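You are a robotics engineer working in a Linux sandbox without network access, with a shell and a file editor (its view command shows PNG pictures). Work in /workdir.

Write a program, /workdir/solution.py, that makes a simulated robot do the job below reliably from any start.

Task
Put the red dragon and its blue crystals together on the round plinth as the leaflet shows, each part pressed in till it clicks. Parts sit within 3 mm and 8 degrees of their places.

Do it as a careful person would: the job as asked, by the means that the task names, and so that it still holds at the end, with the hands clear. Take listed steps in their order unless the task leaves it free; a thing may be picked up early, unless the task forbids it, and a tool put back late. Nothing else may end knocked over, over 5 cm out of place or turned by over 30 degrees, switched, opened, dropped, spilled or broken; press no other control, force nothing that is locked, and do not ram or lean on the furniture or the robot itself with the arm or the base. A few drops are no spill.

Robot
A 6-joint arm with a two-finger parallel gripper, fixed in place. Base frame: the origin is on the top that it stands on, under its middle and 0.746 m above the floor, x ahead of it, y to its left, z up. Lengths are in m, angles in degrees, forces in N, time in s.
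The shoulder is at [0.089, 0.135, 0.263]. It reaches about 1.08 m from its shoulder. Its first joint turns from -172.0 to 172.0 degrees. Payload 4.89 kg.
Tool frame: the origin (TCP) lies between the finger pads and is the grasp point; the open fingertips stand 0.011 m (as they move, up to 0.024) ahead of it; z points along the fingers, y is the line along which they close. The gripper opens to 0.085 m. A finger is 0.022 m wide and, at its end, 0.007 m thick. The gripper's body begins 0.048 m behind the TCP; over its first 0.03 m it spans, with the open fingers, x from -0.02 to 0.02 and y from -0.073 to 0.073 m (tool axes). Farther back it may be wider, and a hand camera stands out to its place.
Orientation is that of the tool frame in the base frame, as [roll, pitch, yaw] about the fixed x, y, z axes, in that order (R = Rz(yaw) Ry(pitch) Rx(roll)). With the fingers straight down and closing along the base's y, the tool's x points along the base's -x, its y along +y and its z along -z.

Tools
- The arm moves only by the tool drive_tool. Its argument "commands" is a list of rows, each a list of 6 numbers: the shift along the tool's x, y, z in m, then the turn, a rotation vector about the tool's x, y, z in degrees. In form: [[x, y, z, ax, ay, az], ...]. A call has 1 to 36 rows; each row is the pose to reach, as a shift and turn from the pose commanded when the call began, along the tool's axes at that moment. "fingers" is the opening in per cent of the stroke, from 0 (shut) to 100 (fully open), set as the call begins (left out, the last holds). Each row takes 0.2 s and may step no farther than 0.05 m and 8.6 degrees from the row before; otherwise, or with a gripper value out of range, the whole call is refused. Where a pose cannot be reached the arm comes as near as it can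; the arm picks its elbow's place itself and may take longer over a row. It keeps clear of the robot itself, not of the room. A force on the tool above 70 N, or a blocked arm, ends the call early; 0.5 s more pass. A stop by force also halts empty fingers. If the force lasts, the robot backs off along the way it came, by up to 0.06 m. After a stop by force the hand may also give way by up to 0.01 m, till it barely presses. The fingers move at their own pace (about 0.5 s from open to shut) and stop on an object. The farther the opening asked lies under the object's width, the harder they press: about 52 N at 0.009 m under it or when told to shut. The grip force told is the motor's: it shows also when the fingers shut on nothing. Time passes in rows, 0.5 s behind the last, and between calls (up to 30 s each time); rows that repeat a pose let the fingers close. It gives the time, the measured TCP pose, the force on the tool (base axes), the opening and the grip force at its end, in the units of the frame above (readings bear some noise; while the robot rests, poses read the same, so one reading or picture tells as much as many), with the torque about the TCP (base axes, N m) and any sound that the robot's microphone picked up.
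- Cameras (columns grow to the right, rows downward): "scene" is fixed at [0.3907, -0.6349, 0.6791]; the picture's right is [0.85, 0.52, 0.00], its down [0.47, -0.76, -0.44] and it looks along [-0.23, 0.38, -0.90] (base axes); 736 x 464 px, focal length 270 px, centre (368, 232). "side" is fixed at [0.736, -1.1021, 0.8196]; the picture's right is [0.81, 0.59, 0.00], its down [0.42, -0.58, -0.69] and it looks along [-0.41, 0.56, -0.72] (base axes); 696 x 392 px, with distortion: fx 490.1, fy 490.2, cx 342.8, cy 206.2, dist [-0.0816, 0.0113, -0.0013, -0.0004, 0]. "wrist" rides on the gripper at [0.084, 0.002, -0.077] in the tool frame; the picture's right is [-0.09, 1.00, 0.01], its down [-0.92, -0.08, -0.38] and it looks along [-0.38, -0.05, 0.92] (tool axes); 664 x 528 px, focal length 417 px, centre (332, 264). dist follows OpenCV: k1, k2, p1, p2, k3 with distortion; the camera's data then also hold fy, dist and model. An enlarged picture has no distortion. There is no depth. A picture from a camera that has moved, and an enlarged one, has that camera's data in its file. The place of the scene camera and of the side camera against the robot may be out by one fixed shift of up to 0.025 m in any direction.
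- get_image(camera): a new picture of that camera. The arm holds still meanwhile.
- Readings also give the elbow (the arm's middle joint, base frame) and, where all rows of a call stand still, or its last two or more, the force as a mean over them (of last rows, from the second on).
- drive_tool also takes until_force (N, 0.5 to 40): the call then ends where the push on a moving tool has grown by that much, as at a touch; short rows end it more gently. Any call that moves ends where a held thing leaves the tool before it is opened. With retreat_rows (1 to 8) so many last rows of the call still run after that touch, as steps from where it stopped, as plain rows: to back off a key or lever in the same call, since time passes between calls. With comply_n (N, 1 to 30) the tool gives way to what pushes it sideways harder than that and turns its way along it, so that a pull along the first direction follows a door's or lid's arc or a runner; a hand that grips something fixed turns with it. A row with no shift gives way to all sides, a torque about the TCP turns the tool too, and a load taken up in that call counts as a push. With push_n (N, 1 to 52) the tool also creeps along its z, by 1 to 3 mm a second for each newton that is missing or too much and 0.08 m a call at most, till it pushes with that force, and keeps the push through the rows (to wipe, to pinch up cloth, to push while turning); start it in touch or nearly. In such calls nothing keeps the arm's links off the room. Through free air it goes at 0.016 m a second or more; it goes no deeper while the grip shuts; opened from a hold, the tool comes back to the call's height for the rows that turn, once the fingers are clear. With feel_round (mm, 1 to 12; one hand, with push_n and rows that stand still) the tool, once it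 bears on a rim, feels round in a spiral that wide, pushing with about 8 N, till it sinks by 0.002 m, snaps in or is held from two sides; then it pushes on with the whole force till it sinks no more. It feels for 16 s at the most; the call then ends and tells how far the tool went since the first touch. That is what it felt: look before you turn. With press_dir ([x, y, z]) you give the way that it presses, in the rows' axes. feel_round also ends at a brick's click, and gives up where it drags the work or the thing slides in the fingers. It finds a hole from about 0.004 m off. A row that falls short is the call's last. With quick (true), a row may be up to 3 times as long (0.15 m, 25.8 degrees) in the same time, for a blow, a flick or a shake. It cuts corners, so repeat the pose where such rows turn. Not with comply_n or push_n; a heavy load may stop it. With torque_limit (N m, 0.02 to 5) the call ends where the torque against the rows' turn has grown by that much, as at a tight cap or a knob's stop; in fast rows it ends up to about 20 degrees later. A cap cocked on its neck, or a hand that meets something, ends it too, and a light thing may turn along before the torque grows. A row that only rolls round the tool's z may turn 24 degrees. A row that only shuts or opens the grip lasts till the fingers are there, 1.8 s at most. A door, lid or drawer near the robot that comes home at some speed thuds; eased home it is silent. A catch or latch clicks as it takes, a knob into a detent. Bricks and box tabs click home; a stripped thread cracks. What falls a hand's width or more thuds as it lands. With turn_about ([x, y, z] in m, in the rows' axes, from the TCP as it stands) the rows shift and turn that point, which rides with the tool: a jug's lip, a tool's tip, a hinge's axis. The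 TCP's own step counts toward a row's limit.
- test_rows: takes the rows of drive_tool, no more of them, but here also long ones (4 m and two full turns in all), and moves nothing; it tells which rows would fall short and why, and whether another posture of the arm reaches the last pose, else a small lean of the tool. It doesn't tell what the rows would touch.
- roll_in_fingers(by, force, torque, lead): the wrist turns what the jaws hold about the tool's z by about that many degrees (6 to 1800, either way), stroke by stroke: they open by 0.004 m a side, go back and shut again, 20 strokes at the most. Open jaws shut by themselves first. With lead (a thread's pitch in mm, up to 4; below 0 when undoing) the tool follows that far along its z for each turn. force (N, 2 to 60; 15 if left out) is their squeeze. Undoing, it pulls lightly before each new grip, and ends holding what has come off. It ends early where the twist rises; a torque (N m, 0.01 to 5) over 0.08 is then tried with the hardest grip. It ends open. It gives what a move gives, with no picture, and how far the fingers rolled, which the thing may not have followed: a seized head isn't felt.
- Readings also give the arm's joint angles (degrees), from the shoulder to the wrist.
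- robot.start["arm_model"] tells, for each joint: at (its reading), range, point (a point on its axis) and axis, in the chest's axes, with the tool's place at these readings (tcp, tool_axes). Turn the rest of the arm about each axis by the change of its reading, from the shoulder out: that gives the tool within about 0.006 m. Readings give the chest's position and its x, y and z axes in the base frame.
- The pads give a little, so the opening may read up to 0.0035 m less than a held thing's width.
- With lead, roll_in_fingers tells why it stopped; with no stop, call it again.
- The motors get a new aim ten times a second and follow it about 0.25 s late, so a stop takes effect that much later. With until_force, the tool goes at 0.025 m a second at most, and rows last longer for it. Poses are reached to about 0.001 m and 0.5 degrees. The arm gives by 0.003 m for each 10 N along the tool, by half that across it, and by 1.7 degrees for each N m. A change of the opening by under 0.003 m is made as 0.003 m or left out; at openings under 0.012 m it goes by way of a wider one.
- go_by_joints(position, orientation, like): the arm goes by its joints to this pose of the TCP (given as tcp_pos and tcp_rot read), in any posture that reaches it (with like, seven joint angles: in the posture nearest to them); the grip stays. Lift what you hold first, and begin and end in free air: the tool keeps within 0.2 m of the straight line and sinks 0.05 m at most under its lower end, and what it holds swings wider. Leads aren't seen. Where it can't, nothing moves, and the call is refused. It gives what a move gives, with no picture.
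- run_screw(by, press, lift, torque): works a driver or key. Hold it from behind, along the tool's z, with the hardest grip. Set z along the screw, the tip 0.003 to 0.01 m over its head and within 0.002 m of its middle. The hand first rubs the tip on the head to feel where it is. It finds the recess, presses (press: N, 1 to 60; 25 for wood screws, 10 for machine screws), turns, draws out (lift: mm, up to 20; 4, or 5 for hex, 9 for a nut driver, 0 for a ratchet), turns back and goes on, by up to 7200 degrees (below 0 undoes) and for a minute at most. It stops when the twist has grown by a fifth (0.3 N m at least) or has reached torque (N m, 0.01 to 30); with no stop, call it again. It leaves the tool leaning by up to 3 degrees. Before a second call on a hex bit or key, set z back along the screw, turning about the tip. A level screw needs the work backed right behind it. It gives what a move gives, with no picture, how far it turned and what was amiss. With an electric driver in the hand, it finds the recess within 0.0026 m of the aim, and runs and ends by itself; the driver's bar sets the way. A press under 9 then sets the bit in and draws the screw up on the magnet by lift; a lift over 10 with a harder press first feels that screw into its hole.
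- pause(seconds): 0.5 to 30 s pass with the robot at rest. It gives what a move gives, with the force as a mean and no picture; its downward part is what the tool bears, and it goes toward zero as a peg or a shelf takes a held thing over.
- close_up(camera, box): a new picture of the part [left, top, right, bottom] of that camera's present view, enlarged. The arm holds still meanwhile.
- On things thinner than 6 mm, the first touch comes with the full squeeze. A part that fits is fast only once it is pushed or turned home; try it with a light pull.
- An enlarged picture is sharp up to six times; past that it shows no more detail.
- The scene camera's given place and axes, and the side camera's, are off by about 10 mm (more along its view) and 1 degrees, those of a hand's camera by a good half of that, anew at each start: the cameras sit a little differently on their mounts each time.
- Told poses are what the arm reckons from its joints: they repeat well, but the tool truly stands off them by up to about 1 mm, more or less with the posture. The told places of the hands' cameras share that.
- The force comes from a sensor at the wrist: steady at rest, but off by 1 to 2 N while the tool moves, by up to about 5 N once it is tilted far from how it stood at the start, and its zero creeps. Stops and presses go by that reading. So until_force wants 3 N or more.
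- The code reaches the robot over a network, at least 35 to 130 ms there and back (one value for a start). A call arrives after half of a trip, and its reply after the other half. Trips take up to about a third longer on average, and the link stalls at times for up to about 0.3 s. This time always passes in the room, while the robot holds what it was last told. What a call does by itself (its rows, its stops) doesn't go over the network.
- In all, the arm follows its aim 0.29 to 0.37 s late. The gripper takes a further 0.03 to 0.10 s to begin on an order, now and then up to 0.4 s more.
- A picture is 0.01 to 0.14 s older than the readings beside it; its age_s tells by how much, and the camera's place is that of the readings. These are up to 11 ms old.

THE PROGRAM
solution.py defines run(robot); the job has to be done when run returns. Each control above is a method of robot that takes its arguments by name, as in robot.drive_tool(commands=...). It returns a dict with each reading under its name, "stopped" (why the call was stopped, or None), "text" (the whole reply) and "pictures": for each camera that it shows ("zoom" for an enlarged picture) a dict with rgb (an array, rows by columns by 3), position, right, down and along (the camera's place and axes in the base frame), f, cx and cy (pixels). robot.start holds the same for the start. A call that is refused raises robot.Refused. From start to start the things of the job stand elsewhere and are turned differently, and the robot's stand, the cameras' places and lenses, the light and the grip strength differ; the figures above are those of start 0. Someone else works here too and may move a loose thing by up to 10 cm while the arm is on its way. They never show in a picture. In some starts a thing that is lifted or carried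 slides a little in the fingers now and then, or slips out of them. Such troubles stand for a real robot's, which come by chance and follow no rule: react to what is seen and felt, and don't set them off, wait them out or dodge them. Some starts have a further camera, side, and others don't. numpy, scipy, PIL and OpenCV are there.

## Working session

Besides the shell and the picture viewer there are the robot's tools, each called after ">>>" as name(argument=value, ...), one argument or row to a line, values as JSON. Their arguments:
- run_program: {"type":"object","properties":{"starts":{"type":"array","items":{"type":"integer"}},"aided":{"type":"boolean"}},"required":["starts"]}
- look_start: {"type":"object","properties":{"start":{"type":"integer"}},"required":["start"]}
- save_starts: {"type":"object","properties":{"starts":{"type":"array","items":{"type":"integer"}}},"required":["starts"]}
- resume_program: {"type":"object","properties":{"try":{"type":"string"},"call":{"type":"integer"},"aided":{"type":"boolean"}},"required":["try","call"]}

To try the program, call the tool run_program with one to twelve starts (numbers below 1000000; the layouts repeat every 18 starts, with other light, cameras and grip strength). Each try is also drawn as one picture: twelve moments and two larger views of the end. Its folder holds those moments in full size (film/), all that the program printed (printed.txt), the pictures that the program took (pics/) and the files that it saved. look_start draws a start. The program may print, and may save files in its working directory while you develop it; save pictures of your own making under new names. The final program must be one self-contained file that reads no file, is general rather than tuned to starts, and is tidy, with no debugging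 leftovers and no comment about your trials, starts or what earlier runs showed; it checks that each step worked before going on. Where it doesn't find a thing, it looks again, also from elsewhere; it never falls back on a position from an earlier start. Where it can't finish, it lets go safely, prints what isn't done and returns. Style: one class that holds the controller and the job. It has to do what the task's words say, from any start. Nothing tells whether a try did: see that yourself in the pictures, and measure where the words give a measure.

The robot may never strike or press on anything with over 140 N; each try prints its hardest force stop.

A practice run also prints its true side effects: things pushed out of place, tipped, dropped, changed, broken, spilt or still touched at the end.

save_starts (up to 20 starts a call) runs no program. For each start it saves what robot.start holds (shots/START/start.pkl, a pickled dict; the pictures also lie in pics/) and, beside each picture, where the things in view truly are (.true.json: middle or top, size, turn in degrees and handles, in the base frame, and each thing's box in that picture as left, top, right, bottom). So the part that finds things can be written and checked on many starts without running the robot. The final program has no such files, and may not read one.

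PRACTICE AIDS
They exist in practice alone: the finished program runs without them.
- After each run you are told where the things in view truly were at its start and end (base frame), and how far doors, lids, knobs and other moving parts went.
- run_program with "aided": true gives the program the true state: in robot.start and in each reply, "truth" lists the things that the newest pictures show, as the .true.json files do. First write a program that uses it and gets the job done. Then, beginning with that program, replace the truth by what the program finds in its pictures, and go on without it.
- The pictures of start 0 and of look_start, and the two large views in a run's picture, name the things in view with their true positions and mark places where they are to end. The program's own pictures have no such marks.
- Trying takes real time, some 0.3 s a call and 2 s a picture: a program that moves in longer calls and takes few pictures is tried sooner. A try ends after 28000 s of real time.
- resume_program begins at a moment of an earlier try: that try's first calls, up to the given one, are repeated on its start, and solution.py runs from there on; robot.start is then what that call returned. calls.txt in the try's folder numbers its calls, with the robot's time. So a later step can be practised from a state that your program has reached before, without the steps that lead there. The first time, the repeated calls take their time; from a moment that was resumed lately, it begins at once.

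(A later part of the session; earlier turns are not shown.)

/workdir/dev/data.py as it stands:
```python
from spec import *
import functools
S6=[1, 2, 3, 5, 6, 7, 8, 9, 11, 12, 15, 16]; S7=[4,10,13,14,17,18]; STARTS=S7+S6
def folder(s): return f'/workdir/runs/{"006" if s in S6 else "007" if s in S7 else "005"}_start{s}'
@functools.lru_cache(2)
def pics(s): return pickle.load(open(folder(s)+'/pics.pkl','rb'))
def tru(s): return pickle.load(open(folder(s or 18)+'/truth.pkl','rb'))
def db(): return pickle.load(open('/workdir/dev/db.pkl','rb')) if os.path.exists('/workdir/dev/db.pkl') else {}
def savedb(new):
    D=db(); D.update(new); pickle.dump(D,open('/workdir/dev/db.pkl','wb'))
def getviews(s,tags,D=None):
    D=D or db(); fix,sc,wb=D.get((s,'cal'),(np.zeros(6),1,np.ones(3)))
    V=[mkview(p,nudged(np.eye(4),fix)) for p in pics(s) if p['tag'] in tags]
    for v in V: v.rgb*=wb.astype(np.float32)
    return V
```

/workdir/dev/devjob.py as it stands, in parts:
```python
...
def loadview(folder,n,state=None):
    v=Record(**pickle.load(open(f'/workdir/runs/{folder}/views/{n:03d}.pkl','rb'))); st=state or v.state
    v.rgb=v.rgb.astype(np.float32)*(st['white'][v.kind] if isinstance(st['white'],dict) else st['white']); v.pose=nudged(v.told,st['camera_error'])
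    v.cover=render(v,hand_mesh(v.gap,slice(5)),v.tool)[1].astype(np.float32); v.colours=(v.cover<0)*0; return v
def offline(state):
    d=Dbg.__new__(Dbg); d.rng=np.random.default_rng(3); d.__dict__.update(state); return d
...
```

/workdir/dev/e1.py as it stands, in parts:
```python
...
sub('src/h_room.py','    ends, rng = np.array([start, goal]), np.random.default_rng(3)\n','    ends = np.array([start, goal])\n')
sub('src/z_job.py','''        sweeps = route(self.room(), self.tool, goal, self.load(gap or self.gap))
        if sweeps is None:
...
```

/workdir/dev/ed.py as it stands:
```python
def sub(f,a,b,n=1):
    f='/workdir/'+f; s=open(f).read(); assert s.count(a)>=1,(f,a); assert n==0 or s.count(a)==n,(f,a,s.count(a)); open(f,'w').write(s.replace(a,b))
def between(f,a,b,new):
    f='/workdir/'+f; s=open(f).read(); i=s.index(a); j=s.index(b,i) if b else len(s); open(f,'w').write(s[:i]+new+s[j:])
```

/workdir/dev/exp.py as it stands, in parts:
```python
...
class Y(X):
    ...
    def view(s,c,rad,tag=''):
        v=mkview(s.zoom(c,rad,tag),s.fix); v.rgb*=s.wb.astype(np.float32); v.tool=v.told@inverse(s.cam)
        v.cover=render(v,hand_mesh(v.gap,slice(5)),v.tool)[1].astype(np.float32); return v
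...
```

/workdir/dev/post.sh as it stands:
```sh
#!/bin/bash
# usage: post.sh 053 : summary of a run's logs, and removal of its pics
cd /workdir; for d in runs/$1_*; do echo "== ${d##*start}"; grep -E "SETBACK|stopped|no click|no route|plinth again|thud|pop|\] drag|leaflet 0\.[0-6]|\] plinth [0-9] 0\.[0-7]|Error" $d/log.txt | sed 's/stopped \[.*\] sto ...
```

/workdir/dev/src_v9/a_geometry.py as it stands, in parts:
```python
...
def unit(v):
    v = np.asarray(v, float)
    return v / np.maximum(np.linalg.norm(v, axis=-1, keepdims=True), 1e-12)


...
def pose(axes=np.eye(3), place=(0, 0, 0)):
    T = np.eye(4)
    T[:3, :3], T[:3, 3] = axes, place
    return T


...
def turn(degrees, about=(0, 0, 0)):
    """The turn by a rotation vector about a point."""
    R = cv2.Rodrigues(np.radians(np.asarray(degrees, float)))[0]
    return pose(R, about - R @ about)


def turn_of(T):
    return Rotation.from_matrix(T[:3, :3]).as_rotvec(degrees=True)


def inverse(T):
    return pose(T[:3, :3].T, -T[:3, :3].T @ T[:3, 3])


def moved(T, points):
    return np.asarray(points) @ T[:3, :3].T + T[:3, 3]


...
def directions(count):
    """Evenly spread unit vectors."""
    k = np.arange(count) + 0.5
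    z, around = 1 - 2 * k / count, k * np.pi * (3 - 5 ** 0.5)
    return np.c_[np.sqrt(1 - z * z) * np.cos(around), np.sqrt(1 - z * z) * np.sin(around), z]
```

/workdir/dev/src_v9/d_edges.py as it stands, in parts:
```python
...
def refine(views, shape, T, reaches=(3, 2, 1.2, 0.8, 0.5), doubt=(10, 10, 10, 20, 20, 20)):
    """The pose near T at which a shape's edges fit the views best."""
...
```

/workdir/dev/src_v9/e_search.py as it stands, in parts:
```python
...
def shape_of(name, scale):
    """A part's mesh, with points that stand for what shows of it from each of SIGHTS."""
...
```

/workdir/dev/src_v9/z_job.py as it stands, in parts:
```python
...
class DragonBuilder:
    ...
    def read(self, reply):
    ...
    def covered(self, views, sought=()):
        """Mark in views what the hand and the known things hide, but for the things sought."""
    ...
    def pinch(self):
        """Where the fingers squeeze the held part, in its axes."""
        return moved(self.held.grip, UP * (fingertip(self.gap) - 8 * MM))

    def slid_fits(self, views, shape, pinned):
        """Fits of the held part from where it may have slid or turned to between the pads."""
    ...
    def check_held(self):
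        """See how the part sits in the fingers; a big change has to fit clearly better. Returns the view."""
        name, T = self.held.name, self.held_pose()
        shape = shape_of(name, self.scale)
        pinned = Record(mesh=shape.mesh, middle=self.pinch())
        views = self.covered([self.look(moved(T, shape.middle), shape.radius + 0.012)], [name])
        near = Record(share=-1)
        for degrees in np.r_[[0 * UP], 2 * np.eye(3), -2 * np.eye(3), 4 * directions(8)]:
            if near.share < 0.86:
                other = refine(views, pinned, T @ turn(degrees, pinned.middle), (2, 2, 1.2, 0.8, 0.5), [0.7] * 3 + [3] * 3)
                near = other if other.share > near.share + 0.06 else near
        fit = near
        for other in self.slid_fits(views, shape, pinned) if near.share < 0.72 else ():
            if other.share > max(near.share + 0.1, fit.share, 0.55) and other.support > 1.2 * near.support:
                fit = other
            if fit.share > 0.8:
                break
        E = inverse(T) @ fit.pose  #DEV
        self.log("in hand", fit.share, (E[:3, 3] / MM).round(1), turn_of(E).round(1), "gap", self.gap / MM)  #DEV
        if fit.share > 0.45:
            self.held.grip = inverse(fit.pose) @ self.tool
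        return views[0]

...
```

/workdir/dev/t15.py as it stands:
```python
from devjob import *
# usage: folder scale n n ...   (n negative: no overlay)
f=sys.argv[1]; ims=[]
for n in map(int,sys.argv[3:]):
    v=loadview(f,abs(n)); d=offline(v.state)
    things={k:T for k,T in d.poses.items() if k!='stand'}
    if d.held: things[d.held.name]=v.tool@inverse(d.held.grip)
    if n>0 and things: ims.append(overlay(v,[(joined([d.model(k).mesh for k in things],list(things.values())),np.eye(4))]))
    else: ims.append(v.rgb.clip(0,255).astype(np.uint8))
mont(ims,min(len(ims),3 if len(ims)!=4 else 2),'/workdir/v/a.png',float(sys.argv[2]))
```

```bash
cd /workdir && for d in runs/05[03]_* runs/04[5-9]_*; do [ -f $d/log.txt ] && python3 - $d <<'PY'
import sys,re,numpy as np
d=sys.argv[1]; part=''
L=open(d+'/log.txt').read().split('\n')
for i,l in enumerate(L):
    if 'checkpoint' in l: part=l.split('checkpoint')[1].split('call')[0].strip()
    if 'in hand' in l:
        a=[float(x) for x in re.findall(r'-?\d+\.?\d*',l.split('in hand')[1])]
        if np.linalg.norm(a[1:4])>3 or np.linalg.norm(a[4:7])>7: print(d[5:],part,l[:110])
PY
done | head -150
```

```text
050_start208 body [426s p72] in hand 0.69 [-0.3 1.8 -3. ] [ 1.6 -0.2 -0.5] gap 13.1
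050_start208 head [961s p129] in hand 0.9 [ 1.6 2.3 -1.7] [ 4.8 -0.6 2.4] gap 6.1
050_start210 body [394s p65] in hand 0.61 [ 0.4 0.9 -2.9] [ 1. -0.8 -0.2] gap 13.5
050_start210 tail [660s p95] in hand 0.87 [-1.6 -2.5 1.5] [-4.5 -2.8 -4.1] gap 15.6
050_start210 tail [703s p101] in hand 0.82 [-2.7 -0.7 3.1] [-3.6 -1.8 -2.6] gap 9.1
050_start210 tail [728s p103] in hand 0.71 [-1.3 -3.3 8. ] [-6.1 2.6 -0.2] gap 9.1
050_start210 tail [758s p106] in hand 0.78 [-2.9 -5.1 16.5] [-11.2 7.5 0.6] gap 9.1
050_start210 tail [785s p108] in hand 0.72 [-1.3 -3.9 10.3] [-7. 4.9 0.6] gap 8.8
050_start210 tail [821s p111] in hand 0.76 [-0.2 -1.1 2.8] [-2.6 0.7 -0.1] gap 8.8
050_start210 head [1200s p153] in hand 0.92 [ 1.5 2.2 -2. ] [ 4.5 -1.6 2.4] gap 6.5
050_start210 head [1214s p154] in hand 0.84 [-1.2 2.7 1.3] [-1.6 -0.8 1.7] gap 6.5
050_start300 body [401s p70] in hand 0.61 [ 0.4 1.2 -2.9] [ 1.3 -0.6 -0.6] gap 14.1
050_start300 body [468s p77] in hand 0.82 [-0.2 -1.3 -4.8] [-1.6 -0.1 0.1] gap 42.9
050_start300 tail [598s p92] in hand 0.85 [-3.1 -2.8 9. ] [-7.5 2.3 -1.9] gap 9.5
050_start300 neck [867s p125] in hand 0.85 [ 2.6 1.1 -3.8] [ 0.2 -0.8 2.2] gap 20.5
050_start300 head [1002s p141] in hand 0.8 [ 1.3 2.2 -1.8] [ 4.1 -2.2 1.9] gap 6.5
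050_start301 tail [551s p81] in hand 0.86 [ 0.3 -2.5 1.8] [-3.3 -1.3 -0.4] gap 15.6
050_start301 tail [632s p89] in hand 0.42 [ 1.7 -2.6 2.3] [-4. -2.9 -0.2] gap 9.1
050_start301 tail [651s p90] in hand 0.84 [-7.9 -2. 15.1] [-11.9 2.6 -6.4] gap 9.1
050_start301 tail [704s p93] in hand 0.59 [-7.3 -0.5 8.1] [-5.9 1.7 -5.8] gap 9.1
050_start301 tail [875s p98] in hand 0.68 [-2.9 -1.9 5.9] [-4.8 0.4 -2.6] gap 9.6
050_start301 tail [1046s p109] in hand 0.77 [ 0.4 -2.1 3.3] [-2.3 1.3 0.7] gap 9.1
050_start301 head [1433s p151] in hand 0.85 [ 2.3 2.8 -1.9] [ 3.8 -4.3 -0.9] gap 7.5
050_start302 tail [469s p70] in hand 0.86 [-0.8 -2.9 1.7] [-4.6 -3.9 -4.1] gap 14.9
050_start303 left wing [1218s p145] in hand 0.74 [-3.2 0.1 -0.2] [ 0.6 5. -0.6] gap 13.6
050_start303 neck [1342s p159] in hand 0.93 [ 0.2 -0.9 -3.5] [-0.6 0. -0.2] gap 16.0
050_start303 head [1476s p174] in hand 0.95 [ 2.5 1.5 -2.2] [ 2.6 -5.4 1.2] gap 6.5
050_start304 head [792s p106] in hand 0.95 [ 3.6 1.6 -3. ] [ 3.7 -5.2 0.4] gap 6.8
050_start305 body [333s p59] in hand 0.88 [-4.2 -0.5 1.2] [-0.4 3.9 0.2] gap 13.3
050_start305 body [383s p65] in hand 0.78 [-0.5 2.9 -4.4] [ 1.2 0.2 -0.1] gap 40.8
050_start305 tail [479s p75] in hand 0.84 [-6. 0.1 4.7] [-5.1 -1.9 -6.9] gap 8.5
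050_start305 tail [506s p78] in hand 0.87 [-1.1 -4. 9.4] [-7. 3.6 0.8] gap 8.5
050_start305 tail [537s p81] in hand 0.97 [-1.6 -3.2 7.4] [-5.5 3.7 0.3] gap 8.5
050_start305 tail [580s p84] in hand 0.79 [-5.1 -2.1 8.1] [-6. 3. -2.6] gap 8.2
050_start305 head [1009s p131] in hand 0.74 [ 0.5 1.6 -1.6] [ 2.9 -1.3 7.1] gap 6.1
050_start306 body [304s p49] in hand 0.65 [-0. 1.4 -2.7] [ 0.5 -0.7 -0. ] gap 14.0
050_start306 head [796s p102] in hand 0.91 [ 2.8 1.6 -1.9] [ 3. -4.9 0.5] gap 6.8
050_start307 body [252s p45] in hand 0.73 [-4.9 -0.7 -0.2] [-0.9 3.6 0.4] gap 12.3
050_start307 head [923s p122] in hand 0.89 [ 2.2 1.4 -3.1] [ 0.6 -4.7 9.6] gap 5.6
050_start308 tail [421s p66] in hand 0.85 [-0.5 -2.4 2. ] [-5.3 -3. -3.1] gap 14.8
050_start308 tail [484s p73] in hand 0.82 [-5.3 0.8 2. ] [-2.2 -0.5 -5. ] gap 8.8
050_start309 tail [492s p79] in hand 0.88 [ 2. -2.3 4. ] [-4.7 3.2 3.7] gap 12.9
050_start309 tail [584s p87] in hand 0.71 [-5.3 0.9 3.3] [-2.9 0.7 -4.5] gap 8.5
053_start308 tail [532s p69] in hand 0.87 [-4.4 0.6 2.2] [-2.3 0.4 -4.1] gap 8.8
053_start308 head [916s p114] in hand 0.93 [-0.2 3.8 -2.2] [7.8 1.7 2.7] gap 6.5
053_start310 tail [588s p82] in hand 0.8 [ 1.3 -0.7 -2.3] [3.9 4.8 4.1] gap 8.4
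053_start310 neck [855s p111] in hand 0.93 [-0.6 -5.9 -1.4] [-9.9 0.9 1.4] gap 18.5
053_start310 head [994s p126] in hand 0.94 [ 1.4 2. -3. ] [-0.9 -4.6 9. ] gap 5.9
053_start311 tail [389s p63] in hand 0.75 [-9.9 1. 4.6] [ -7.7 -3.9 -10.9] gap 8.0
053_start311 neck [667s p96] in hand 0.92 [-3. 0.4 0.1] [0.8 4.4 0.1] gap 14.5
053_start311 head [798s p112] in hand 0.93 [ 0.2 2.9 -1.3] [ 6.2 -0.6 -1.5] gap 6.4
053_start313 left wing [692s p96] in hand 0.73 [-2.4 0. 5.4] [ 2.5 -5.5 23.3] gap 12.4
053_start313 left wing [741s p98] in hand 0.71 [-3.5 1.9 1. ] [ 3.3 6.9 -0.7] gap 12.4
053_start313 left wing [1012s p107] in hand 0.81 [ 2.2 -1.1 -3.4] [ 3.5 9.8 -3.6] gap 12.4
053_start313 left wing [1129s p115] in hand 0.64 [-3.7 -0.4 7.3] [ 0.2 -1.4 6.7] gap 12.4
053_start313 left wing [1670s p150] in hand 0.94 [-0.2 1.3 0.1] [-1. 0.4 -7.7] gap 11.6
053_start314 body [480s p70] in hand 0.87 [ 1.4 0.8 -3. ] [ 3.2 -2.4 1.2] gap 6.3
053_start314 head [1085s p131] in hand 0.84 [ 1.4 1.6 -2.2] [ 4. -0.3 4.8] gap 6.3
053_start315 tail [505s p73] in hand 0.71 [-1.9 -0.7 2.5] [-1.9 0.7 -1.3] gap 9.6
053_start315 neck [743s p102] in hand 0.84 [ 0.4 -3.2 -1.3] [-6. -0.9 -0.2] gap 19.2
053_start315 head [880s p117] in hand 0.86 [ 3.4 3.3 -2.6] [ 5.7 -6.9 -1.3] gap 7.2
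053_start316 body [370s p56] in hand 0.72 [-0.5 2. -2.9] [ 1.4 -0.1 -0.9] gap 13.3
053_start316 head [872s p113] in hand 0.81 [ 1.8 3.5 -2.4] [ 6.1 -2.6 1.2] gap 6.0
053_start317 head [1049s p139] in hand 0.93 [ 0.5 3. -1.9] [ 6.8 -0. 1.7] gap 6.4
053_start318 body [353s p56] in hand 0.74 [ 0.3 1.8 -2.7] [ 1.4 -0.2 -1.1] gap 13.7
053_start318 tail [539s p76] in hand 0.79 [-5.1 0.2 3.6] [-5.3 -3.7 -5.8] gap 9.0
053_start318 tail [566s p78] in hand 0.81 [-0.8 -1.4 3.8] [-2.7 1.4 -0.1] gap 9.0
053_start319 body [418s p65] in hand 0.7 [ 0.4 -2.8 -3.1] [-2.9 0.1 0. ] gap 43.9
053_start319 tail [502s p74] in hand 0.85 [-0.1 -2. 2.4] [-3.9 -1.7 -0.9] gap 15.6
053_start319 tail [682s p96] in hand 0.77 [-7.5 -2.5 15.6] [-12.8 3.5 -5.2] gap 9.6
053_start319 neck [962s p128] in hand 0.75 [3. 0.5 0.1] [ 0.4 -1.2 -0.4] gap 21.6
053_start319 neck [1009s p133] in hand 0.89 [-0. -4.9 -2. ] [-8.4 -1.1 0.7] gap 19.9
053_start319 neck [1013s p134] in hand 0.84 [-0.6 6.5 -3.2] [ 9.4 1.5 -0.8] gap 16.3
053_start319 head [1140s p150] in hand 0.81 [ 4.5 4.2 -3. ] [ 5.6 -9.5 -1.8] gap 7.2
053_start320 tail [487s p69] in hand 0.88 [-0.9 -2.4 1.8] [-4.2 -4.5 -5. ] gap 14.7
053_start320 head [962s p125] in hand 0.87 [ 0. 3.7 -2.4] [7.6 1.5 2.7] gap 6.3
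048_start210 body [402s p70] in hand 0.71 [-8.4 -0.2 -0.2] [-0.1 -0.2 -2.6] gap 70.7
048_start210 body [463s p77] in hand 0.71 [-0.5 3.3 -6.5] [ 1.8 -0.5 -1.1] gap 14.0
048_start210 body [482s p78] in hand 0.68 [ 4.3 -1.6 -2. ] [-1. -3.8 0.6] gap 13.5
048_start210 tail [686s p104] in hand 0.83 [-1.1 -2.6 1.9] [-4.9 -3.1 -3.2] gap 15.6
048_start210 tail [736s p110] in hand 0.91 [ 1. -2.1 2.3] [-4.2 -3.3 -2.1] gap 15.6
048_start210 tail [780s p116] in hand 0.8 [-0.6 -3.6 2. ] [-5.6 -2.9 -2.2] gap 16.1
048_start210 tail [824s p122] in hand 0.76 [-2.4 -0.7 2.3] [-2.1 -0.5 -2.1] gap 9.6
048_start210 tail [853s p124] in hand 0.73 [-2. -3.8 10.4] [-7.6 4.3 0.2] gap 9.1
048_start210 tail [877s p127] in hand 0.75 [-2.2 -5.8 17.5] [-12.6 9.1 1.5] gap 9.1
048_start210 tail [906s p129] in hand 0.76 [-1.2 -1.4 3.3] [-2.6 1. -0.5] gap 9.1
048_start210 neck [1156s p160] in hand 0.95 [-0.9 -0.8 -2.9] [-0.9 1.3 -0.5] gap 16.1
048_start210 neck [1169s p161] in hand 0.91 [ 2.4 0.3 -11.2] [1. 3.7 2. ] gap 15.6
048_start210 neck [1232s p164] in hand 0.93 [-2.8 1.8 0.2] [1.9 2.2 1.9] gap 16.1
048_start210 head [1340s p177] in hand 0.9 [ 1.4 -1. -3.1] [ 3. 3. 23.7] gap 6.5
```

```bash
cd /workdir/dev && cat > t60.py <<'EOF'
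from devjob import *
import sys
for n in map(int,sys.argv[2:]):
    v=loadview(sys.argv[1],n); d=offline(v.state)
    name,T=d.held.name,v.tool@inverse(d.held.grip); d.tool=v.tool
    shape=shape_of(name,d.scale); pinned=Record(mesh=shape.mesh,middle=d.pinch())
    views=d.covered([v],[name])
    print('view',n,name)
    near=Record(share=-1)
    for degrees in np.r_[[0 * UP], 2 * np.eye(3), -2 * np.eye(3), 4 * directions(8)]:
        other = refine(views, pinned, T @ turn(degrees, pinned.middle), (2, 2, 1.2, 0.8, 0.5), [0.7] * 3 + [3] * 3)
        near = other if other.share > near.share + 0.06 else near
    E=inverse(T)@near.pose; print(' near',round(near.share,2),round(near.support),(E[:3,3]/MM).round(1),turn_of(E).round(1))
    for o in d.slid_fits(views,shape,pinned):
        E=inverse(T)@o.pose
        if o.share>near.share: print('   ',round(o.share,2),round(o.support),(E[:3,3]/MM).round(1),turn_of(E).round(1),'pinch moved (tool)',((moved(inverse(d.tool)@o.pose,pinned.middle)-moved(inverse(d.tool)@T,pinned.middle))/MM).round(1))
EOF
python3 t60.py 053_start313 96 115 157; python3 t15.py 053_start313 1 96 115 157; du -sh ../runs/* | sort -h | tail -5
```

```text
view 96 left wing
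 near 0.55 300 [0.5 0.2 0.2] [-0.5 -0.7 -0.2]
    0.55 315 [0.4 0.2 0.2] [-0.2 -0.5  2.2] pinch moved (tool) [-0.1  0.5 -0.2]
    0.71 384 [-4.1 -0.1  8.9] [ 1.6 -2.  14.3] pinch moved (tool) [ 5.4  0.1 -9.1]
    0.59 373 [-1.6 -0.1  4.5] [ 0.9 -3.4 10.5] pinch moved (tool) [ 3.5  0.2 -4.7]
    0.63 411 [-1.7 -0.   4.6] [ 0.9 -4.4 10.8] pinch moved (tool) [ 4.1  0.2 -4.9]
    0.61 420 [-1.6  0.   4.5] [ 1.1 -4.4 11.8] pinch moved (tool) [ 4.1  0.2 -4.8]
    0.69 482 [-2.   0.6  5.1] [ 3.5 -5.1 30.8] pinch moved (tool) [ 5.   0.5 -5.5]
    0.64 353 [-3.1 -0.1  7.1] [ 0.8 -2.8  8.7] pinch moved (tool) [ 4.7  0.1 -7.3]
    0.74 469 [-2.3  0.3  5.8] [ 2.7 -5.1 24.4] pinch moved (tool) [ 5.3  0.4 -6.1]
    0.58 257 [-0.6 -0.4 16.1] [-0.  -0.5  3.6] pinch moved (tool) [  0.9  -0.1 -16.2]
view 115 left wing
 near 0.51 279 [0.4 0.4 0.2] [-0.6 -0.4  1.8]
    0.55 311 [0.3 0.4 0.2] [-0.3 -0.1  4.1] pinch moved (tool) [-0.2  0.8 -0.2]
    0.54 317 [-1.5  0.4  4. ] [ 0.5 -3.6  8.1] pinch moved (tool) [ 3.5  0.6 -4.2]
    0.61 390 [-1.6  0.3  4.3] [ 0.5 -4.2  8.8] pinch moved (tool) [ 4.   0.5 -4.5]
    0.59 382 [-1.7  0.4  4.3] [ 0.5 -4.2  8.3] pinch moved (tool) [ 4.1  0.6 -4.6]
    0.54 112 [ 41.2 -12.    1.8] [-22.7 -48.3 -25.3] pinch moved (tool) [-21.6   1.8   6.7]
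    0.59 307 [-3.5  0.2  7.3] [ 0.3 -1.3  6.6] pinch moved (tool) [ 4.3  0.4 -7.4]
    0.53 336 [-0.7  0.4  2.4] [ 0.4 -2.3  7.1] pinch moved (tool) [ 2.1  0.6 -2.5]
    0.54 241 [-0.2  0.1 14.3] [-0.3 -3.2  2. ] pinch moved (tool) [  1.9   0.3 -14.4]
view 157 left wing
 near 0.84 470 [0.  0.2 0.5] [-0.2  0.3  1.3]
    0.86 466 [0.  0.2 0.5] [0.2 0.4 3.6] pinch moved (tool) [-0.2  0.4 -0.5]
    0.85 471 [-0.   0.3  1. ] [ 0.2 -0.   3.9] pinch moved (tool) [ 0.   0.4 -1. ]
    0.88 472 [-0.4  0.3  1.8] [-0.  -0.9  2.7] pinch moved (tool) [ 0.9  0.5 -1.9]
    0.88 481 [-0.7  0.2  2.1] [-0.3 -1.3  1.4] pinch moved (tool) [ 1.4  0.5 -2.2]
    0.86 479 [-0.2  0.3  1.1] [ 0.1 -0.1  3.1] pinch moved (tool) [ 0.3  0.5 -1.1]
    0.85 470 [-0.1  0.3  0.9] [ 0.1 -0.   3.1] pinch moved (tool) [ 0.2  0.4 -0.9]
62M	../runs/053_start308
62M	../runs/053_start312
62M	../runs/053_start314
212M	../runs/053_start317
278M	../runs/053_start313
```

View /workdir/v/a.png

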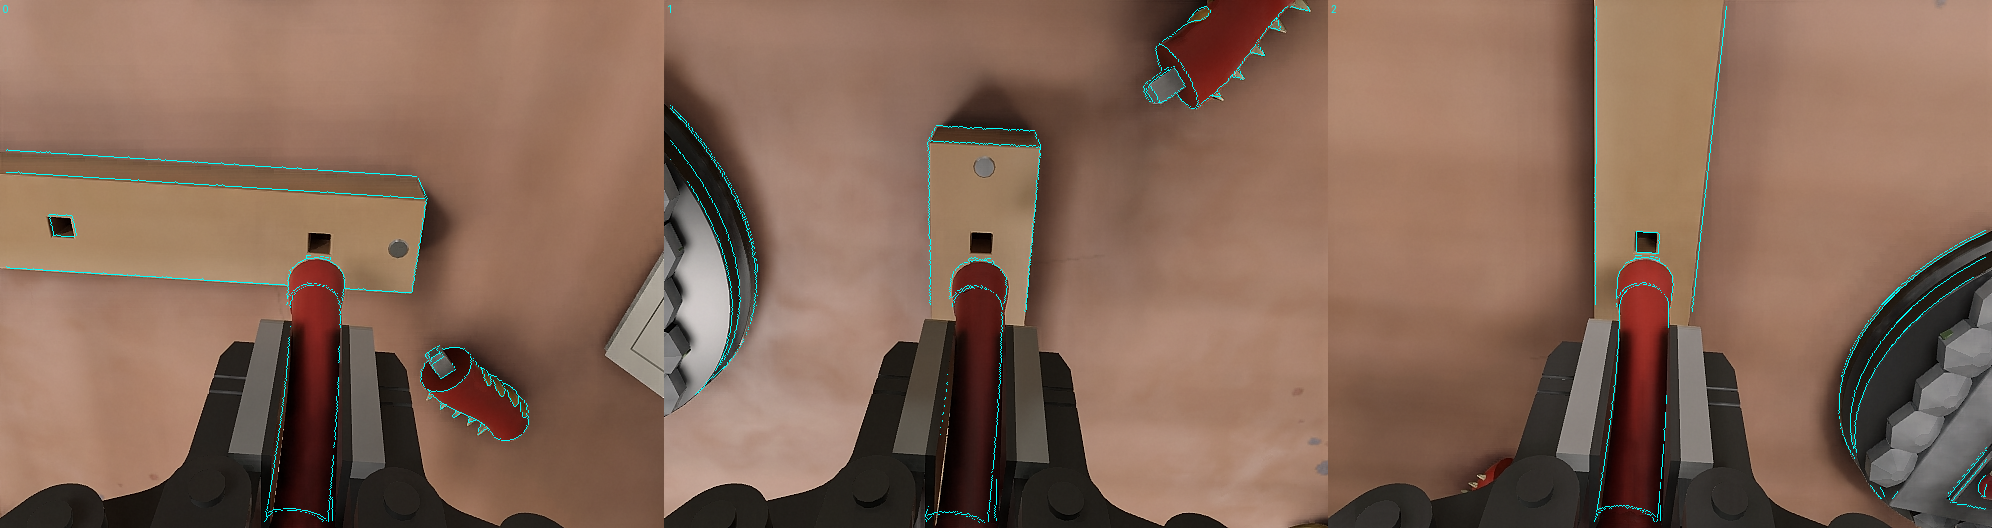

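```bash
cd /workdir && python3 - <<'EOF'
import sys; sys.path.insert(0,'dev')
from ed import *
sub('src/z_job.py','''        """See how the part sits in the fingers; a big change has to fit clearly better. Returns the view."""
''','''        """See how the part sits in the fingers, and return the view.

        A big change has to fit clearly better, the more so along the line of sight, where it hardly shows."""
''')
sub('src/z_job.py','''        fit = near
        for other in self.slid_fits(views, shape, pinned) if near.share < 0.72 else ():
            if other.share > max(near.share + 0.1, fit.share, 0.55) and other.support > 1.2 * near.support:
''','''        fit, sight = near, unit(moved(T, pinned.middle) - views[0].pose[:3, 3])
        for other in self.slid_fits(views, shape, pinned) if near.share < 0.72 else ():
            lead = 0.1 + min(20 * abs(sight @ (moved(other.pose, pinned.middle) - moved(T, pinned.middle))), 0.2)
            if other.share > max(near.share + lead, fit.share, 0.55) and other.support > 1.2 * near.support:
''')
EOF
rm -rf runs/053_start317/views runs/053_start313/views; rm -rf runs/04[0-6]_* runs/03*; du -sh runs; cat dev/sol_dev.py; cat dev/build.py; diff dev/sol_dev.py solution.py && echo same
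```

```text
2.4G	runs
import sys,resource; sys.path.insert(0,'/workdir/dev')
from devjob import *
def run(robot):
    sys.stdout,out=open('log.txt','w'),sys.stdout
    try: Dbg(Count(robot)).run()
    except Exception: traceback.print_exc(file=sys.stdout)
    sys.stdout.flush(); sys.stdout=out; L=open('log.txt').readlines()
    print(L[-1][:150].strip(),'| setbacks',sum('SETBACK' in l for l in L),'MB',resource.getrusage(0).ru_maxrss//1000,'cpu',round(time.process_time()))
import glob,re
doc='''"""Assemble the red dragon and its blue crystals on the round plinth.

The hand camera is calibrated on the plinth; each part is then found by fitting a model of it to pictures, turned upright
by as many regrasps as it needs, and pressed into its seat till it clicks. Every step is checked by sight, touch or sound.
"""
'''
parts=[]
for f in sorted(glob.glob('/workdir/src/[a-z]_*.py')):
    parts.append(''.join(l for l in open(f) if not l.rstrip().endswith('#DEV')).strip('\n'))
txt=doc+'\n\n\n'.join(parts)+'\n'
compile(txt,'solution.py','exec')
assert 'self.log' not in txt and 'DEV' not in txt
open('/workdir/solution.py','w').write(txt)
print(len(txt.split('\n')),'lines; longest',max(map(len,txt.split('\n'))))
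same
```

>>> run_program(
  starts=[321,322,323,324,325,326,327,328,329,330,331,332],
  aided=true,
)

```text
start 321: the program ran to its end; ended at 1120 s after 742 calls; force stops 0; side effects: none; picture: runs/054_start321/film.png
truly, at the start (base frame, m): dragon plinth middle [0.22, -0.514, 0.007], turned -90.0 degrees; crystal cluster middle [-0.022, -0.395, 0.003], turned 86.0 degrees; dragon body middle [0.02, -0.767, 0.019], turned -11.0 degrees; dragon tail middle [0.366, -0.757, 0.015], turned -57.0 degrees; dragon wing middle [0.107, -0.811, 0.062], turned 94.0 degrees; dragon wing middle [0.076, -0.326, 0.062], turned 94.0 degrees; dragon neck middle [0.073, -0.507, 0.003], turned -116.0 degrees; dragon head middle [0.238, -0.26, 0.003], turned -139.0 degrees
truly, at the end (base frame, m): dragon plinth middle [0.219, -0.513, 0.007], turned -90.0 degrees; crystal cluster middle [0.168, -0.55, 0.038], turned 0.0 degrees; dragon body middle [0.228, -0.513, 0.051], turned -90.0 degrees; dragon tail middle [0.292, -0.53, 0.106], turned -92.0 degrees; dragon wing middle [0.23, -0.447, 0.13], turned -92.0 degrees; dragon wing middle [0.229, -0.578, 0.13], turned -88.0 degrees; dragon neck middle [0.194, -0.513, 0.106], turned -89.0 degrees; dragon head middle [0.175, -0.513, 0.149], turned -90.0 degrees; leaflet middle [-0.171, -0.603, 0.121], turned 100.0 degrees
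The dragon and its crystals are in their places. | setbacks 0 MB 403 cpu 180

start 322: the program ran to its end; ended at 1120 s after 788 calls; force stops 0; side effects: none; picture: runs/054_start322/film.png
truly, at the start (base frame, m): dragon plinth middle [0.149, -0.526, 0.004], turned -124.0 degrees; crystal cluster middle [0.315, -0.499, 0.001], turned 166.0 degrees; dragon body middle [0.044, -0.772, 0.016], turned 180.0 degrees; dragon tail middle [0.24, -0.67, 0.012], turned -69.0 degrees; dragon wing middle [0.152, -0.781, 0.059], turned 95.0 degrees; dragon wing middle [0.113, -0.299, 0.059], turned 95.0 degrees; dragon neck middle [0.283, -0.398, 0.001], turned 18.0 degrees; dragon head middle [0.372, -0.528, 0.0], turned 169.0 degrees; leaflet middle [-0.142, -0.49, 0.131], turned 94.0 degrees
truly, at the end (base frame, m): dragon plinth middle [0.149, -0.526, 0.004], turned -124.0 degrees; crystal cluster middle [0.086, -0.529, 0.035], turned 146.0 degrees; dragon body middle [0.156, -0.531, 0.047], turned -124.0 degrees; dragon tail middle [0.198, -0.58, 0.102], turned -127.0 degrees; dragon wing middle [0.194, -0.48, 0.126], turned -128.0 degrees; dragon wing middle [0.12, -0.585, 0.126], turned -123.0 degrees; dragon neck middle [0.127, -0.512, 0.102], turned -124.0 degrees; dragon head middle [0.112, -0.502, 0.144], turned -124.0 degrees; leaflet middle [-0.142, -0.49, 0.131], turned 94.0 degrees
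The dragon and its crystals are in their places. | setbacks 1 MB 400 cpu 178

start 323: the program ran to its end; ended at 1068 s after 730 calls; force stops 0; side effects: none; picture: runs/054_start323/film.png
truly, at the start (base frame, m): dragon plinth middle [0.234, -0.648, 0.009], turned -31.0 degrees; crystal cluster middle [-0.003, -0.433, 0.005], turned -150.0 degrees; dragon body middle [0.166, -0.859, 0.02], turned 140.0 degrees; dragon tail middle [0.326, -0.887, 0.016], turned 131.0 degrees; dragon wing middle [0.075, -0.823, 0.062], turned 86.0 degrees; dragon wing middle [0.11, -0.343, 0.062], turned 86.0 degrees; dragon neck middle [0.039, -0.561, 0.005], turned -130.0 degrees; dragon head middle [0.244, -0.501, 0.005], turned -104.0 degrees; leaflet middle [-0.169, -0.446, 0.123], turned 87.0 degrees
truly, at the end (base frame, m): dragon plinth middle [0.234, -0.648, 0.009], turned -31.0 degrees; crystal cluster middle [0.239, -0.708, 0.039], turned 58.0 degrees; dragon body middle [0.238, -0.641, 0.051], turned -32.0 degrees; dragon tail middle [0.284, -0.597, 0.104], turned -33.0 degrees; dragon wing middle [0.185, -0.607, 0.127], turned -34.0 degrees; dragon wing middle [0.292, -0.673, 0.127], turned -29.0 degrees; dragon neck middle [0.221, -0.669, 0.104], turned -31.0 degrees; dragon head middle [0.211, -0.684, 0.145], turned -31.0 degrees
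The dragon and its crystals are in their places. | setbacks 0 MB 404 cpu 156

start 324: the program ran to its end; ended at 1489 s after 1028 calls; force stops 0; side effects: none; picture: runs/054_start324/film.png
truly, at the start (base frame, m): dragon plinth middle [0.149, -0.537, 0.008], turned 158.0 degrees; crystal cluster middle [0.377, -0.507, 0.005], turned 117.0 degrees; dragon body middle [0.361, -0.82, 0.02], turned 142.0 degrees; dragon tail middle [0.431, -0.669, 0.016], turned 95.0 degrees; dragon wing middle [0.171, -0.807, 0.064], turned 90.0 degrees; dragon wing middle [0.171, -0.321, 0.064], turned 90.0 degrees; dragon neck middle [0.313, -0.276, 0.004], turned -128.0 degrees; dragon head middle [0.459, -0.502, 0.004], turned 18.0 degrees
truly, at the end (base frame, m): dragon plinth middle [0.149, -0.537, 0.008], turned 158.0 degrees; crystal cluster middle [0.134, -0.475, 0.04], turned -112.0 degrees; dragon body middle [0.146, -0.545, 0.052], turned 158.0 degrees; dragon tail middle [0.107, -0.599, 0.108], turned 157.0 degrees; dragon wing middle [0.207, -0.571, 0.132], turned 156.0 degrees; dragon wing middle [0.085, -0.521, 0.132], turned 160.0 degrees; dragon neck middle [0.159, -0.513, 0.108], turned 158.0 degrees; dragon head middle [0.166, -0.496, 0.151], turned 158.0 degrees; leaflet middle [-0.076, -0.509, 0.122], turned 89.0 degrees
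The dragon and its crystals are in their places. | setbacks 7 MB 401 cpu 230

start 325: the program ran to its end; ended at 1028 s after 665 calls; force stops 0; side effects: none; picture: runs/054_start325/film.png
truly, at the start (base frame, m): dragon plinth middle [0.529, -0.373, 0.013], turned 104.0 degrees; crystal cluster middle [0.411, -0.247, 0.01], turned -155.0 degrees; dragon body middle [0.728, -0.514, 0.024], turned 51.0 degrees; dragon tail middle [0.633, -0.599, 0.012], turned 13.0 degrees; dragon wing middle [0.509, -0.579, 0.063], turned 129.0 degrees; dragon wing middle [0.212, -0.208, 0.063], turned 129.0 degrees; dragon neck middle [0.257, -0.37, 0.009], turned 52.0 degrees; dragon head middle [0.319, -0.413, 0.009], turned 69.0 degrees
truly, at the end (base frame, m): dragon plinth middle [0.528, -0.372, 0.013], turned 104.0 degrees; crystal cluster middle [0.565, -0.327, 0.041], turned 14.0 degrees; dragon body middle [0.52, -0.374, 0.053], turned 104.0 degrees; dragon tail middle [0.46, -0.373, 0.103], turned 102.0 degrees; dragon wing middle [0.534, -0.432, 0.125], turned 102.0 degrees; dragon wing middle [0.505, -0.316, 0.125], turned 106.0 degrees; dragon neck middle [0.551, -0.366, 0.103], turned 104.0 degrees; dragon head middle [0.567, -0.362, 0.142], turned 104.0 degrees
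The dragon and its crystals are in their places. | setbacks 0 MB 394 cpu 173

start 326: the program ran to its end; ended at 1106 s after 748 calls; force stops 0; side effects: none; picture: runs/054_start326/film.png
truly, at the start (base frame, m): dragon plinth middle [0.483, -0.227, 0.012], turned 123.0 degrees; crystal cluster middle [0.224, -0.217, 0.008], turned 63.0 degrees; dragon body middle [0.825, -0.343, 0.023], turned 138.0 degrees; dragon tail middle [0.683, -0.334, 0.019], turned -10.0 degrees; dragon wing middle [0.702, -0.458, 0.064], turned 140.0 degrees; dragon wing middle [0.336, -0.15, 0.064], turned 140.0 degrees; dragon neck middle [0.613, -0.041, 0.008], turned -131.0 degrees; dragon head middle [0.695, -0.135, 0.008], turned -140.0 degrees; leaflet middle [0.383, -0.505, 0.128], turned 136.0 degrees
truly, at the end (base frame, m): dragon plinth middle [0.483, -0.227, 0.012], turned 123.0 degrees; crystal cluster middle [0.504, -0.172, 0.041], turned 33.0 degrees; dragon body middle [0.476, -0.232, 0.053], turned 123.0 degrees; dragon tail middle [0.417, -0.25, 0.104], turned 119.0 degrees; dragon wing middle [0.507, -0.285, 0.127], turned 119.0 degrees; dragon wing middle [0.442, -0.181, 0.127], turned 124.0 degrees; dragon neck middle [0.503, -0.214, 0.104], turned 123.0 degrees; dragon head middle [0.518, -0.205, 0.145], turned 123.0 degrees; leaflet middle [0.383, -0.505, 0.128], turned 136.0 degrees
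The dragon and its crystals are in their places. | setbacks 1 MB 394 cpu 162

start 327: the program ran to its end; ended at 1118 s after 760 calls; force stops 0; side effects: none; picture: runs/054_start327/film.png
truly, at the start (base frame, m): dragon plinth middle [0.553, 0.218, 0.006], turned 179.0 degrees; crystal cluster middle [0.299, 0.109, 0.002], turned 96.0 degrees; dragon body middle [0.975, 0.329, 0.017], turned -89.0 degrees; dragon tail middle [0.864, 0.075, 0.005], turned 41.0 degrees; dragon wing middle [0.801, 0.149, 0.057], turned 176.0 degrees; dragon wing middle [0.326, 0.179, 0.057], turned 176.0 degrees; dragon neck middle [0.522, 0.393, 0.002], turned 72.0 degrees; dragon head middle [0.329, 0.268, 0.002], turned -116.0 degrees; leaflet middle [0.612, -0.118, 0.13], turned 173.0 degrees
truly, at the end (base frame, m): dragon plinth middle [0.551, 0.217, 0.006], turned 179.0 degrees; crystal cluster middle [0.518, 0.265, 0.035], turned 89.0 degrees; dragon body middle [0.551, 0.209, 0.046], turned 179.0 degrees; dragon tail middle [0.534, 0.151, 0.097], turned 176.0 degrees; dragon wing middle [0.611, 0.206, 0.119], turned 176.0 degrees; dragon wing middle [0.491, 0.21, 0.119], turned -180.0 degrees; dragon neck middle [0.552, 0.241, 0.097], turned 178.0 degrees; dragon head middle [0.552, 0.258, 0.136], turned 178.0 degrees
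The dragon and its crystals are in their places. | setbacks 0 MB 415 cpu 169

start 328: the program ran to its end; ended at 1241 s after 879 calls; force stops 0; side effects: none; picture: runs/054_start328/film.png
truly, at the start (base frame, m): dragon plinth middle [0.051, -0.566, 0.01], turned -15.0 degrees; crystal cluster middle [0.002, -0.25, 0.007], turned 114.0 degrees; dragon body middle [0.28, -0.731, 0.021], turned -9.0 degrees; dragon tail middle [0.277, -0.516, 0.017], turned -99.0 degrees; dragon wing middle [0.045, -0.827, 0.062], turned 88.0 degrees; dragon wing middle [0.061, -0.349, 0.062], turned 88.0 degrees; dragon neck middle [0.185, -0.319, 0.006], turned 11.0 degrees; dragon head middle [0.228, -0.196, 0.006], turned 161.0 degrees
truly, at the end (base frame, m): dragon plinth middle [0.051, -0.567, 0.01], turned -15.0 degrees; crystal cluster middle [0.072, -0.621, 0.039], turned 75.0 degrees; dragon body middle [0.053, -0.559, 0.051], turned -15.0 degrees; dragon tail middle [0.083, -0.505, 0.102], turned -17.0 degrees; dragon wing middle [-0.006, -0.542, 0.125], turned -17.0 degrees; dragon wing middle [0.112, -0.574, 0.125], turned -14.0 degrees; dragon neck middle [0.044, -0.59, 0.102], turned -15.0 degrees; dragon head middle [0.04, -0.606, 0.142], turned -15.0 degrees; leaflet middle [-0.209, -0.563, 0.135], turned 90.0 degrees
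The dragon and its crystals are in their places. | setbacks 3 MB 416 cpu 147

start 329: the program ran to its end; ended at 990 s after 684 calls; force stops 0; side effects: none; picture: runs/054_start329/film.png
truly, at the start (base frame, m): dragon plinth middle [0.196, -0.56, 0.009], turned 63.0 degrees; crystal cluster middle [0.283, -0.328, 0.006], turned -108.0 degrees; dragon body middle [0.257, -0.838, 0.02], turned 70.0 degrees; dragon tail middle [0.382, -0.713, 0.016], turned 8.0 degrees; dragon wing middle [0.166, -0.794, 0.06], turned 89.0 degrees; dragon wing middle [0.177, -0.319, 0.06], turned 89.0 degrees; dragon neck middle [0.43, -0.496, 0.006], turned -114.0 degrees; dragon head middle [0.436, -0.308, 0.005], turned 42.0 degrees
truly, at the end (base frame, m): dragon plinth middle [0.196, -0.56, 0.009], turned 63.0 degrees; crystal cluster middle [0.252, -0.55, 0.038], turned -27.0 degrees; dragon body middle [0.188, -0.556, 0.049], turned 63.0 degrees; dragon tail middle [0.143, -0.516, 0.099], turned 61.0 degrees; dragon wing middle [0.161, -0.609, 0.122], turned 62.0 degrees; dragon wing middle [0.215, -0.502, 0.122], turned 65.0 degrees; dragon neck middle [0.217, -0.57, 0.099], turned 64.0 degrees; dragon head middle [0.232, -0.578, 0.138], turned 64.0 degrees
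The dragon and its crystals are in their places. | setbacks 1 MB 409 cpu 143

start 330: the program ran to its end; ended at 905 s after 606 calls; force stops 0; side effects: none; picture: runs/054_start330/film.png
truly, at the start (base frame, m): dragon plinth middle [0.552, 0.163, 0.013], turned 155.0 degrees; crystal cluster middle [0.402, 0.325, 0.009], turned 96.0 degrees; dragon body middle [0.786, -0.041, 0.026], turned 94.0 degrees; dragon tail middle [0.804, 0.194, 0.021], turned 128.0 degrees; dragon wing middle [0.828, 0.049, 0.071], turned 177.0 degrees; dragon wing middle [0.339, 0.077, 0.071], turned 177.0 degrees; dragon neck middle [0.345, 0.27, 0.009], turned -117.0 degrees; dragon head middle [0.434, -0.003, 0.009], turned 28.0 degrees; leaflet middle [0.62, -0.216, 0.131], turned 179.0 degrees
truly, at the end (base frame, m): dragon plinth middle [0.552, 0.163, 0.013], turned 155.0 degrees; crystal cluster middle [0.539, 0.227, 0.046], turned 65.0 degrees; dragon body middle [0.548, 0.154, 0.059], turned 155.0 degrees; dragon tail middle [0.504, 0.101, 0.116], turned 152.0 degrees; dragon wing middle [0.609, 0.125, 0.142], turned 153.0 degrees; dragon wing middle [0.485, 0.182, 0.142], turned 157.0 degrees; dragon neck middle [0.563, 0.187, 0.116], turned 155.0 degrees; dragon head middle [0.571, 0.205, 0.161], turned 155.0 degrees
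The dragon and its crystals are in their places. | setbacks 0 MB 407 cpu 172

start 331: the program ran to its end; ended at 936 s after 656 calls; force stops 0; side effects: none; picture: runs/054_start331/film.png
truly, at the start (base frame, m): dragon plinth middle [0.437, -0.423, 0.005], turned -61.0 degrees; crystal cluster middle [0.516, -0.704, 0.001], turned 57.0 degrees; dragon body middle [0.35, -0.136, 0.015], turned -176.0 degrees; dragon tail middle [0.157, -0.35, 0.001], turned -26.0 degrees; dragon wing middle [0.284, -0.207, 0.055], turned -50.0 degrees; dragon wing middle [0.587, -0.573, 0.055], turned -50.0 degrees; dragon neck middle [0.646, -0.549, 0.001], turned 68.0 degrees; dragon head middle [0.554, -0.802, 0.001], turned -132.0 degrees; leaflet middle [0.652, -0.286, 0.116], turned -60.0 degrees
truly, at the end (base frame, m): dragon plinth middle [0.436, -0.421, 0.005], turned -61.0 degrees; crystal cluster middle [0.412, -0.473, 0.033], turned -151.0 degrees; dragon body middle [0.443, -0.417, 0.045], turned -61.0 degrees; dragon tail middle [0.502, -0.403, 0.095], turned -64.0 degrees; dragon wing middle [0.416, -0.364, 0.117], turned -63.0 degrees; dragon wing middle [0.473, -0.469, 0.117], turned -60.0 degrees; dragon neck middle [0.416, -0.432, 0.095], turned -62.0 degrees; dragon head middle [0.401, -0.44, 0.134], turned -62.0 degrees; leaflet middle [0.652, -0.286, 0.116], turned -60.0 degrees
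The dragon and its crystals are in their places. | setbacks 0 MB 434 cpu 153

start 332: the program ran to its end; ended at 1153 s after 830 calls; force stops 0; side effects: none; picture: runs/054_start332/film.png
truly, at the start (base frame, m): dragon plinth middle [0.05, -0.568, 0.006], turned 0.0 degrees; crystal cluster middle [0.087, -0.407, 0.002], turned -106.0 degrees; dragon body middle [0.312, -0.941, 0.018], turned 151.0 degrees; dragon tail middle [0.291, -0.608, 0.014], turned 30.0 degrees; dragon wing middle [0.086, -0.786, 0.063], turned 92.0 degrees; dragon wing middle [0.068, -0.298, 0.063], turned 92.0 degrees; dragon neck middle [0.28, -0.269, 0.002], turned -105.0 degrees; dragon head middle [0.014, -0.404, 0.002], turned 56.0 degrees; leaflet middle [-0.19, -0.567, 0.129], turned 97.0 degrees
truly, at the end (base frame, m): dragon plinth middle [0.05, -0.567, 0.006], turned 0.0 degrees; crystal cluster middle [0.088, -0.62, 0.038], turned 90.0 degrees; dragon body middle [0.05, -0.558, 0.051], turned 0.0 degrees; dragon tail middle [0.067, -0.493, 0.108], turned -2.0 degrees; dragon wing middle [-0.017, -0.557, 0.133], turned -2.0 degrees; dragon wing middle [0.117, -0.557, 0.133], turned 2.0 degrees; dragon neck middle [0.05, -0.594, 0.108], turned 1.0 degrees; dragon head middle [0.05, -0.614, 0.151], turned 1.0 degrees; leaflet middle [-0.19, -0.567, 0.129], turned 97.0 degrees
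The dragon and its crystals are in their places. | setbacks 0 MB 396 cpu 126
```

```bash
cd /workdir && dev/post.sh 054 && grep -n "lead = " src/z_job.py
```

```text
== 321
== 322
[480s p70] SETBACK there is no place for the tail in this grip
== 323
== 324
[195s p35] stopped in row 5: the held thing left the tool
[197s p35] SETBACK the crystal slipped out of the fingers
[506s p72] SETBACK the tail slipped out of the fingers
[529s p78] stopped in row 18: the held thing left the tool
[535s p78] SETBACK the hand met something on its way
[697s p99] stopped in row 4: the held thing left the tool
[699s p99] SETBACK the right wing slipped out of the fingers
[926s p127] stopped in row 6: the held thing left the tool
[928s p127] SETBACK the left wing slipped out of the fingers
[966s p134] SETBACK the fingers didn't get hold of the left wing
[1204s p168] stopped in row 3: the held thing left the tool
[1205s p168] SETBACK the neck slipped out of the fingers
== 325
== 326
[329s p52] SETBACK the body isn't where it was
== 327
== 328
[258s p42] stopped in row 10: the held thing left the tool
[258s p42] heard: thud [1.8, -0.7, 1.2]
[262s p42] SETBACK the crystal slipped out of the fingers
[540s p80] stopped in row 6: the held thing left the tool
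[543s p80] SETBACK the tail slipped out of the fingers
[968s p130] stopped in row 9: the held thing left the tool
[968s p130] heard: thud, thud [1.8, -0.4, 1.1]
[972s p130] SETBACK the neck slipped out of the fingers
== 329
[310s p49] SETBACK the body isn't where it was
== 330
== 331
== 332
4.8G	runs
603:            lead = 0.1 + min(20 * abs(sight @ (moved(other.pose, pinned.middle) - moved(T, pinned.middle))), 0.2)
```

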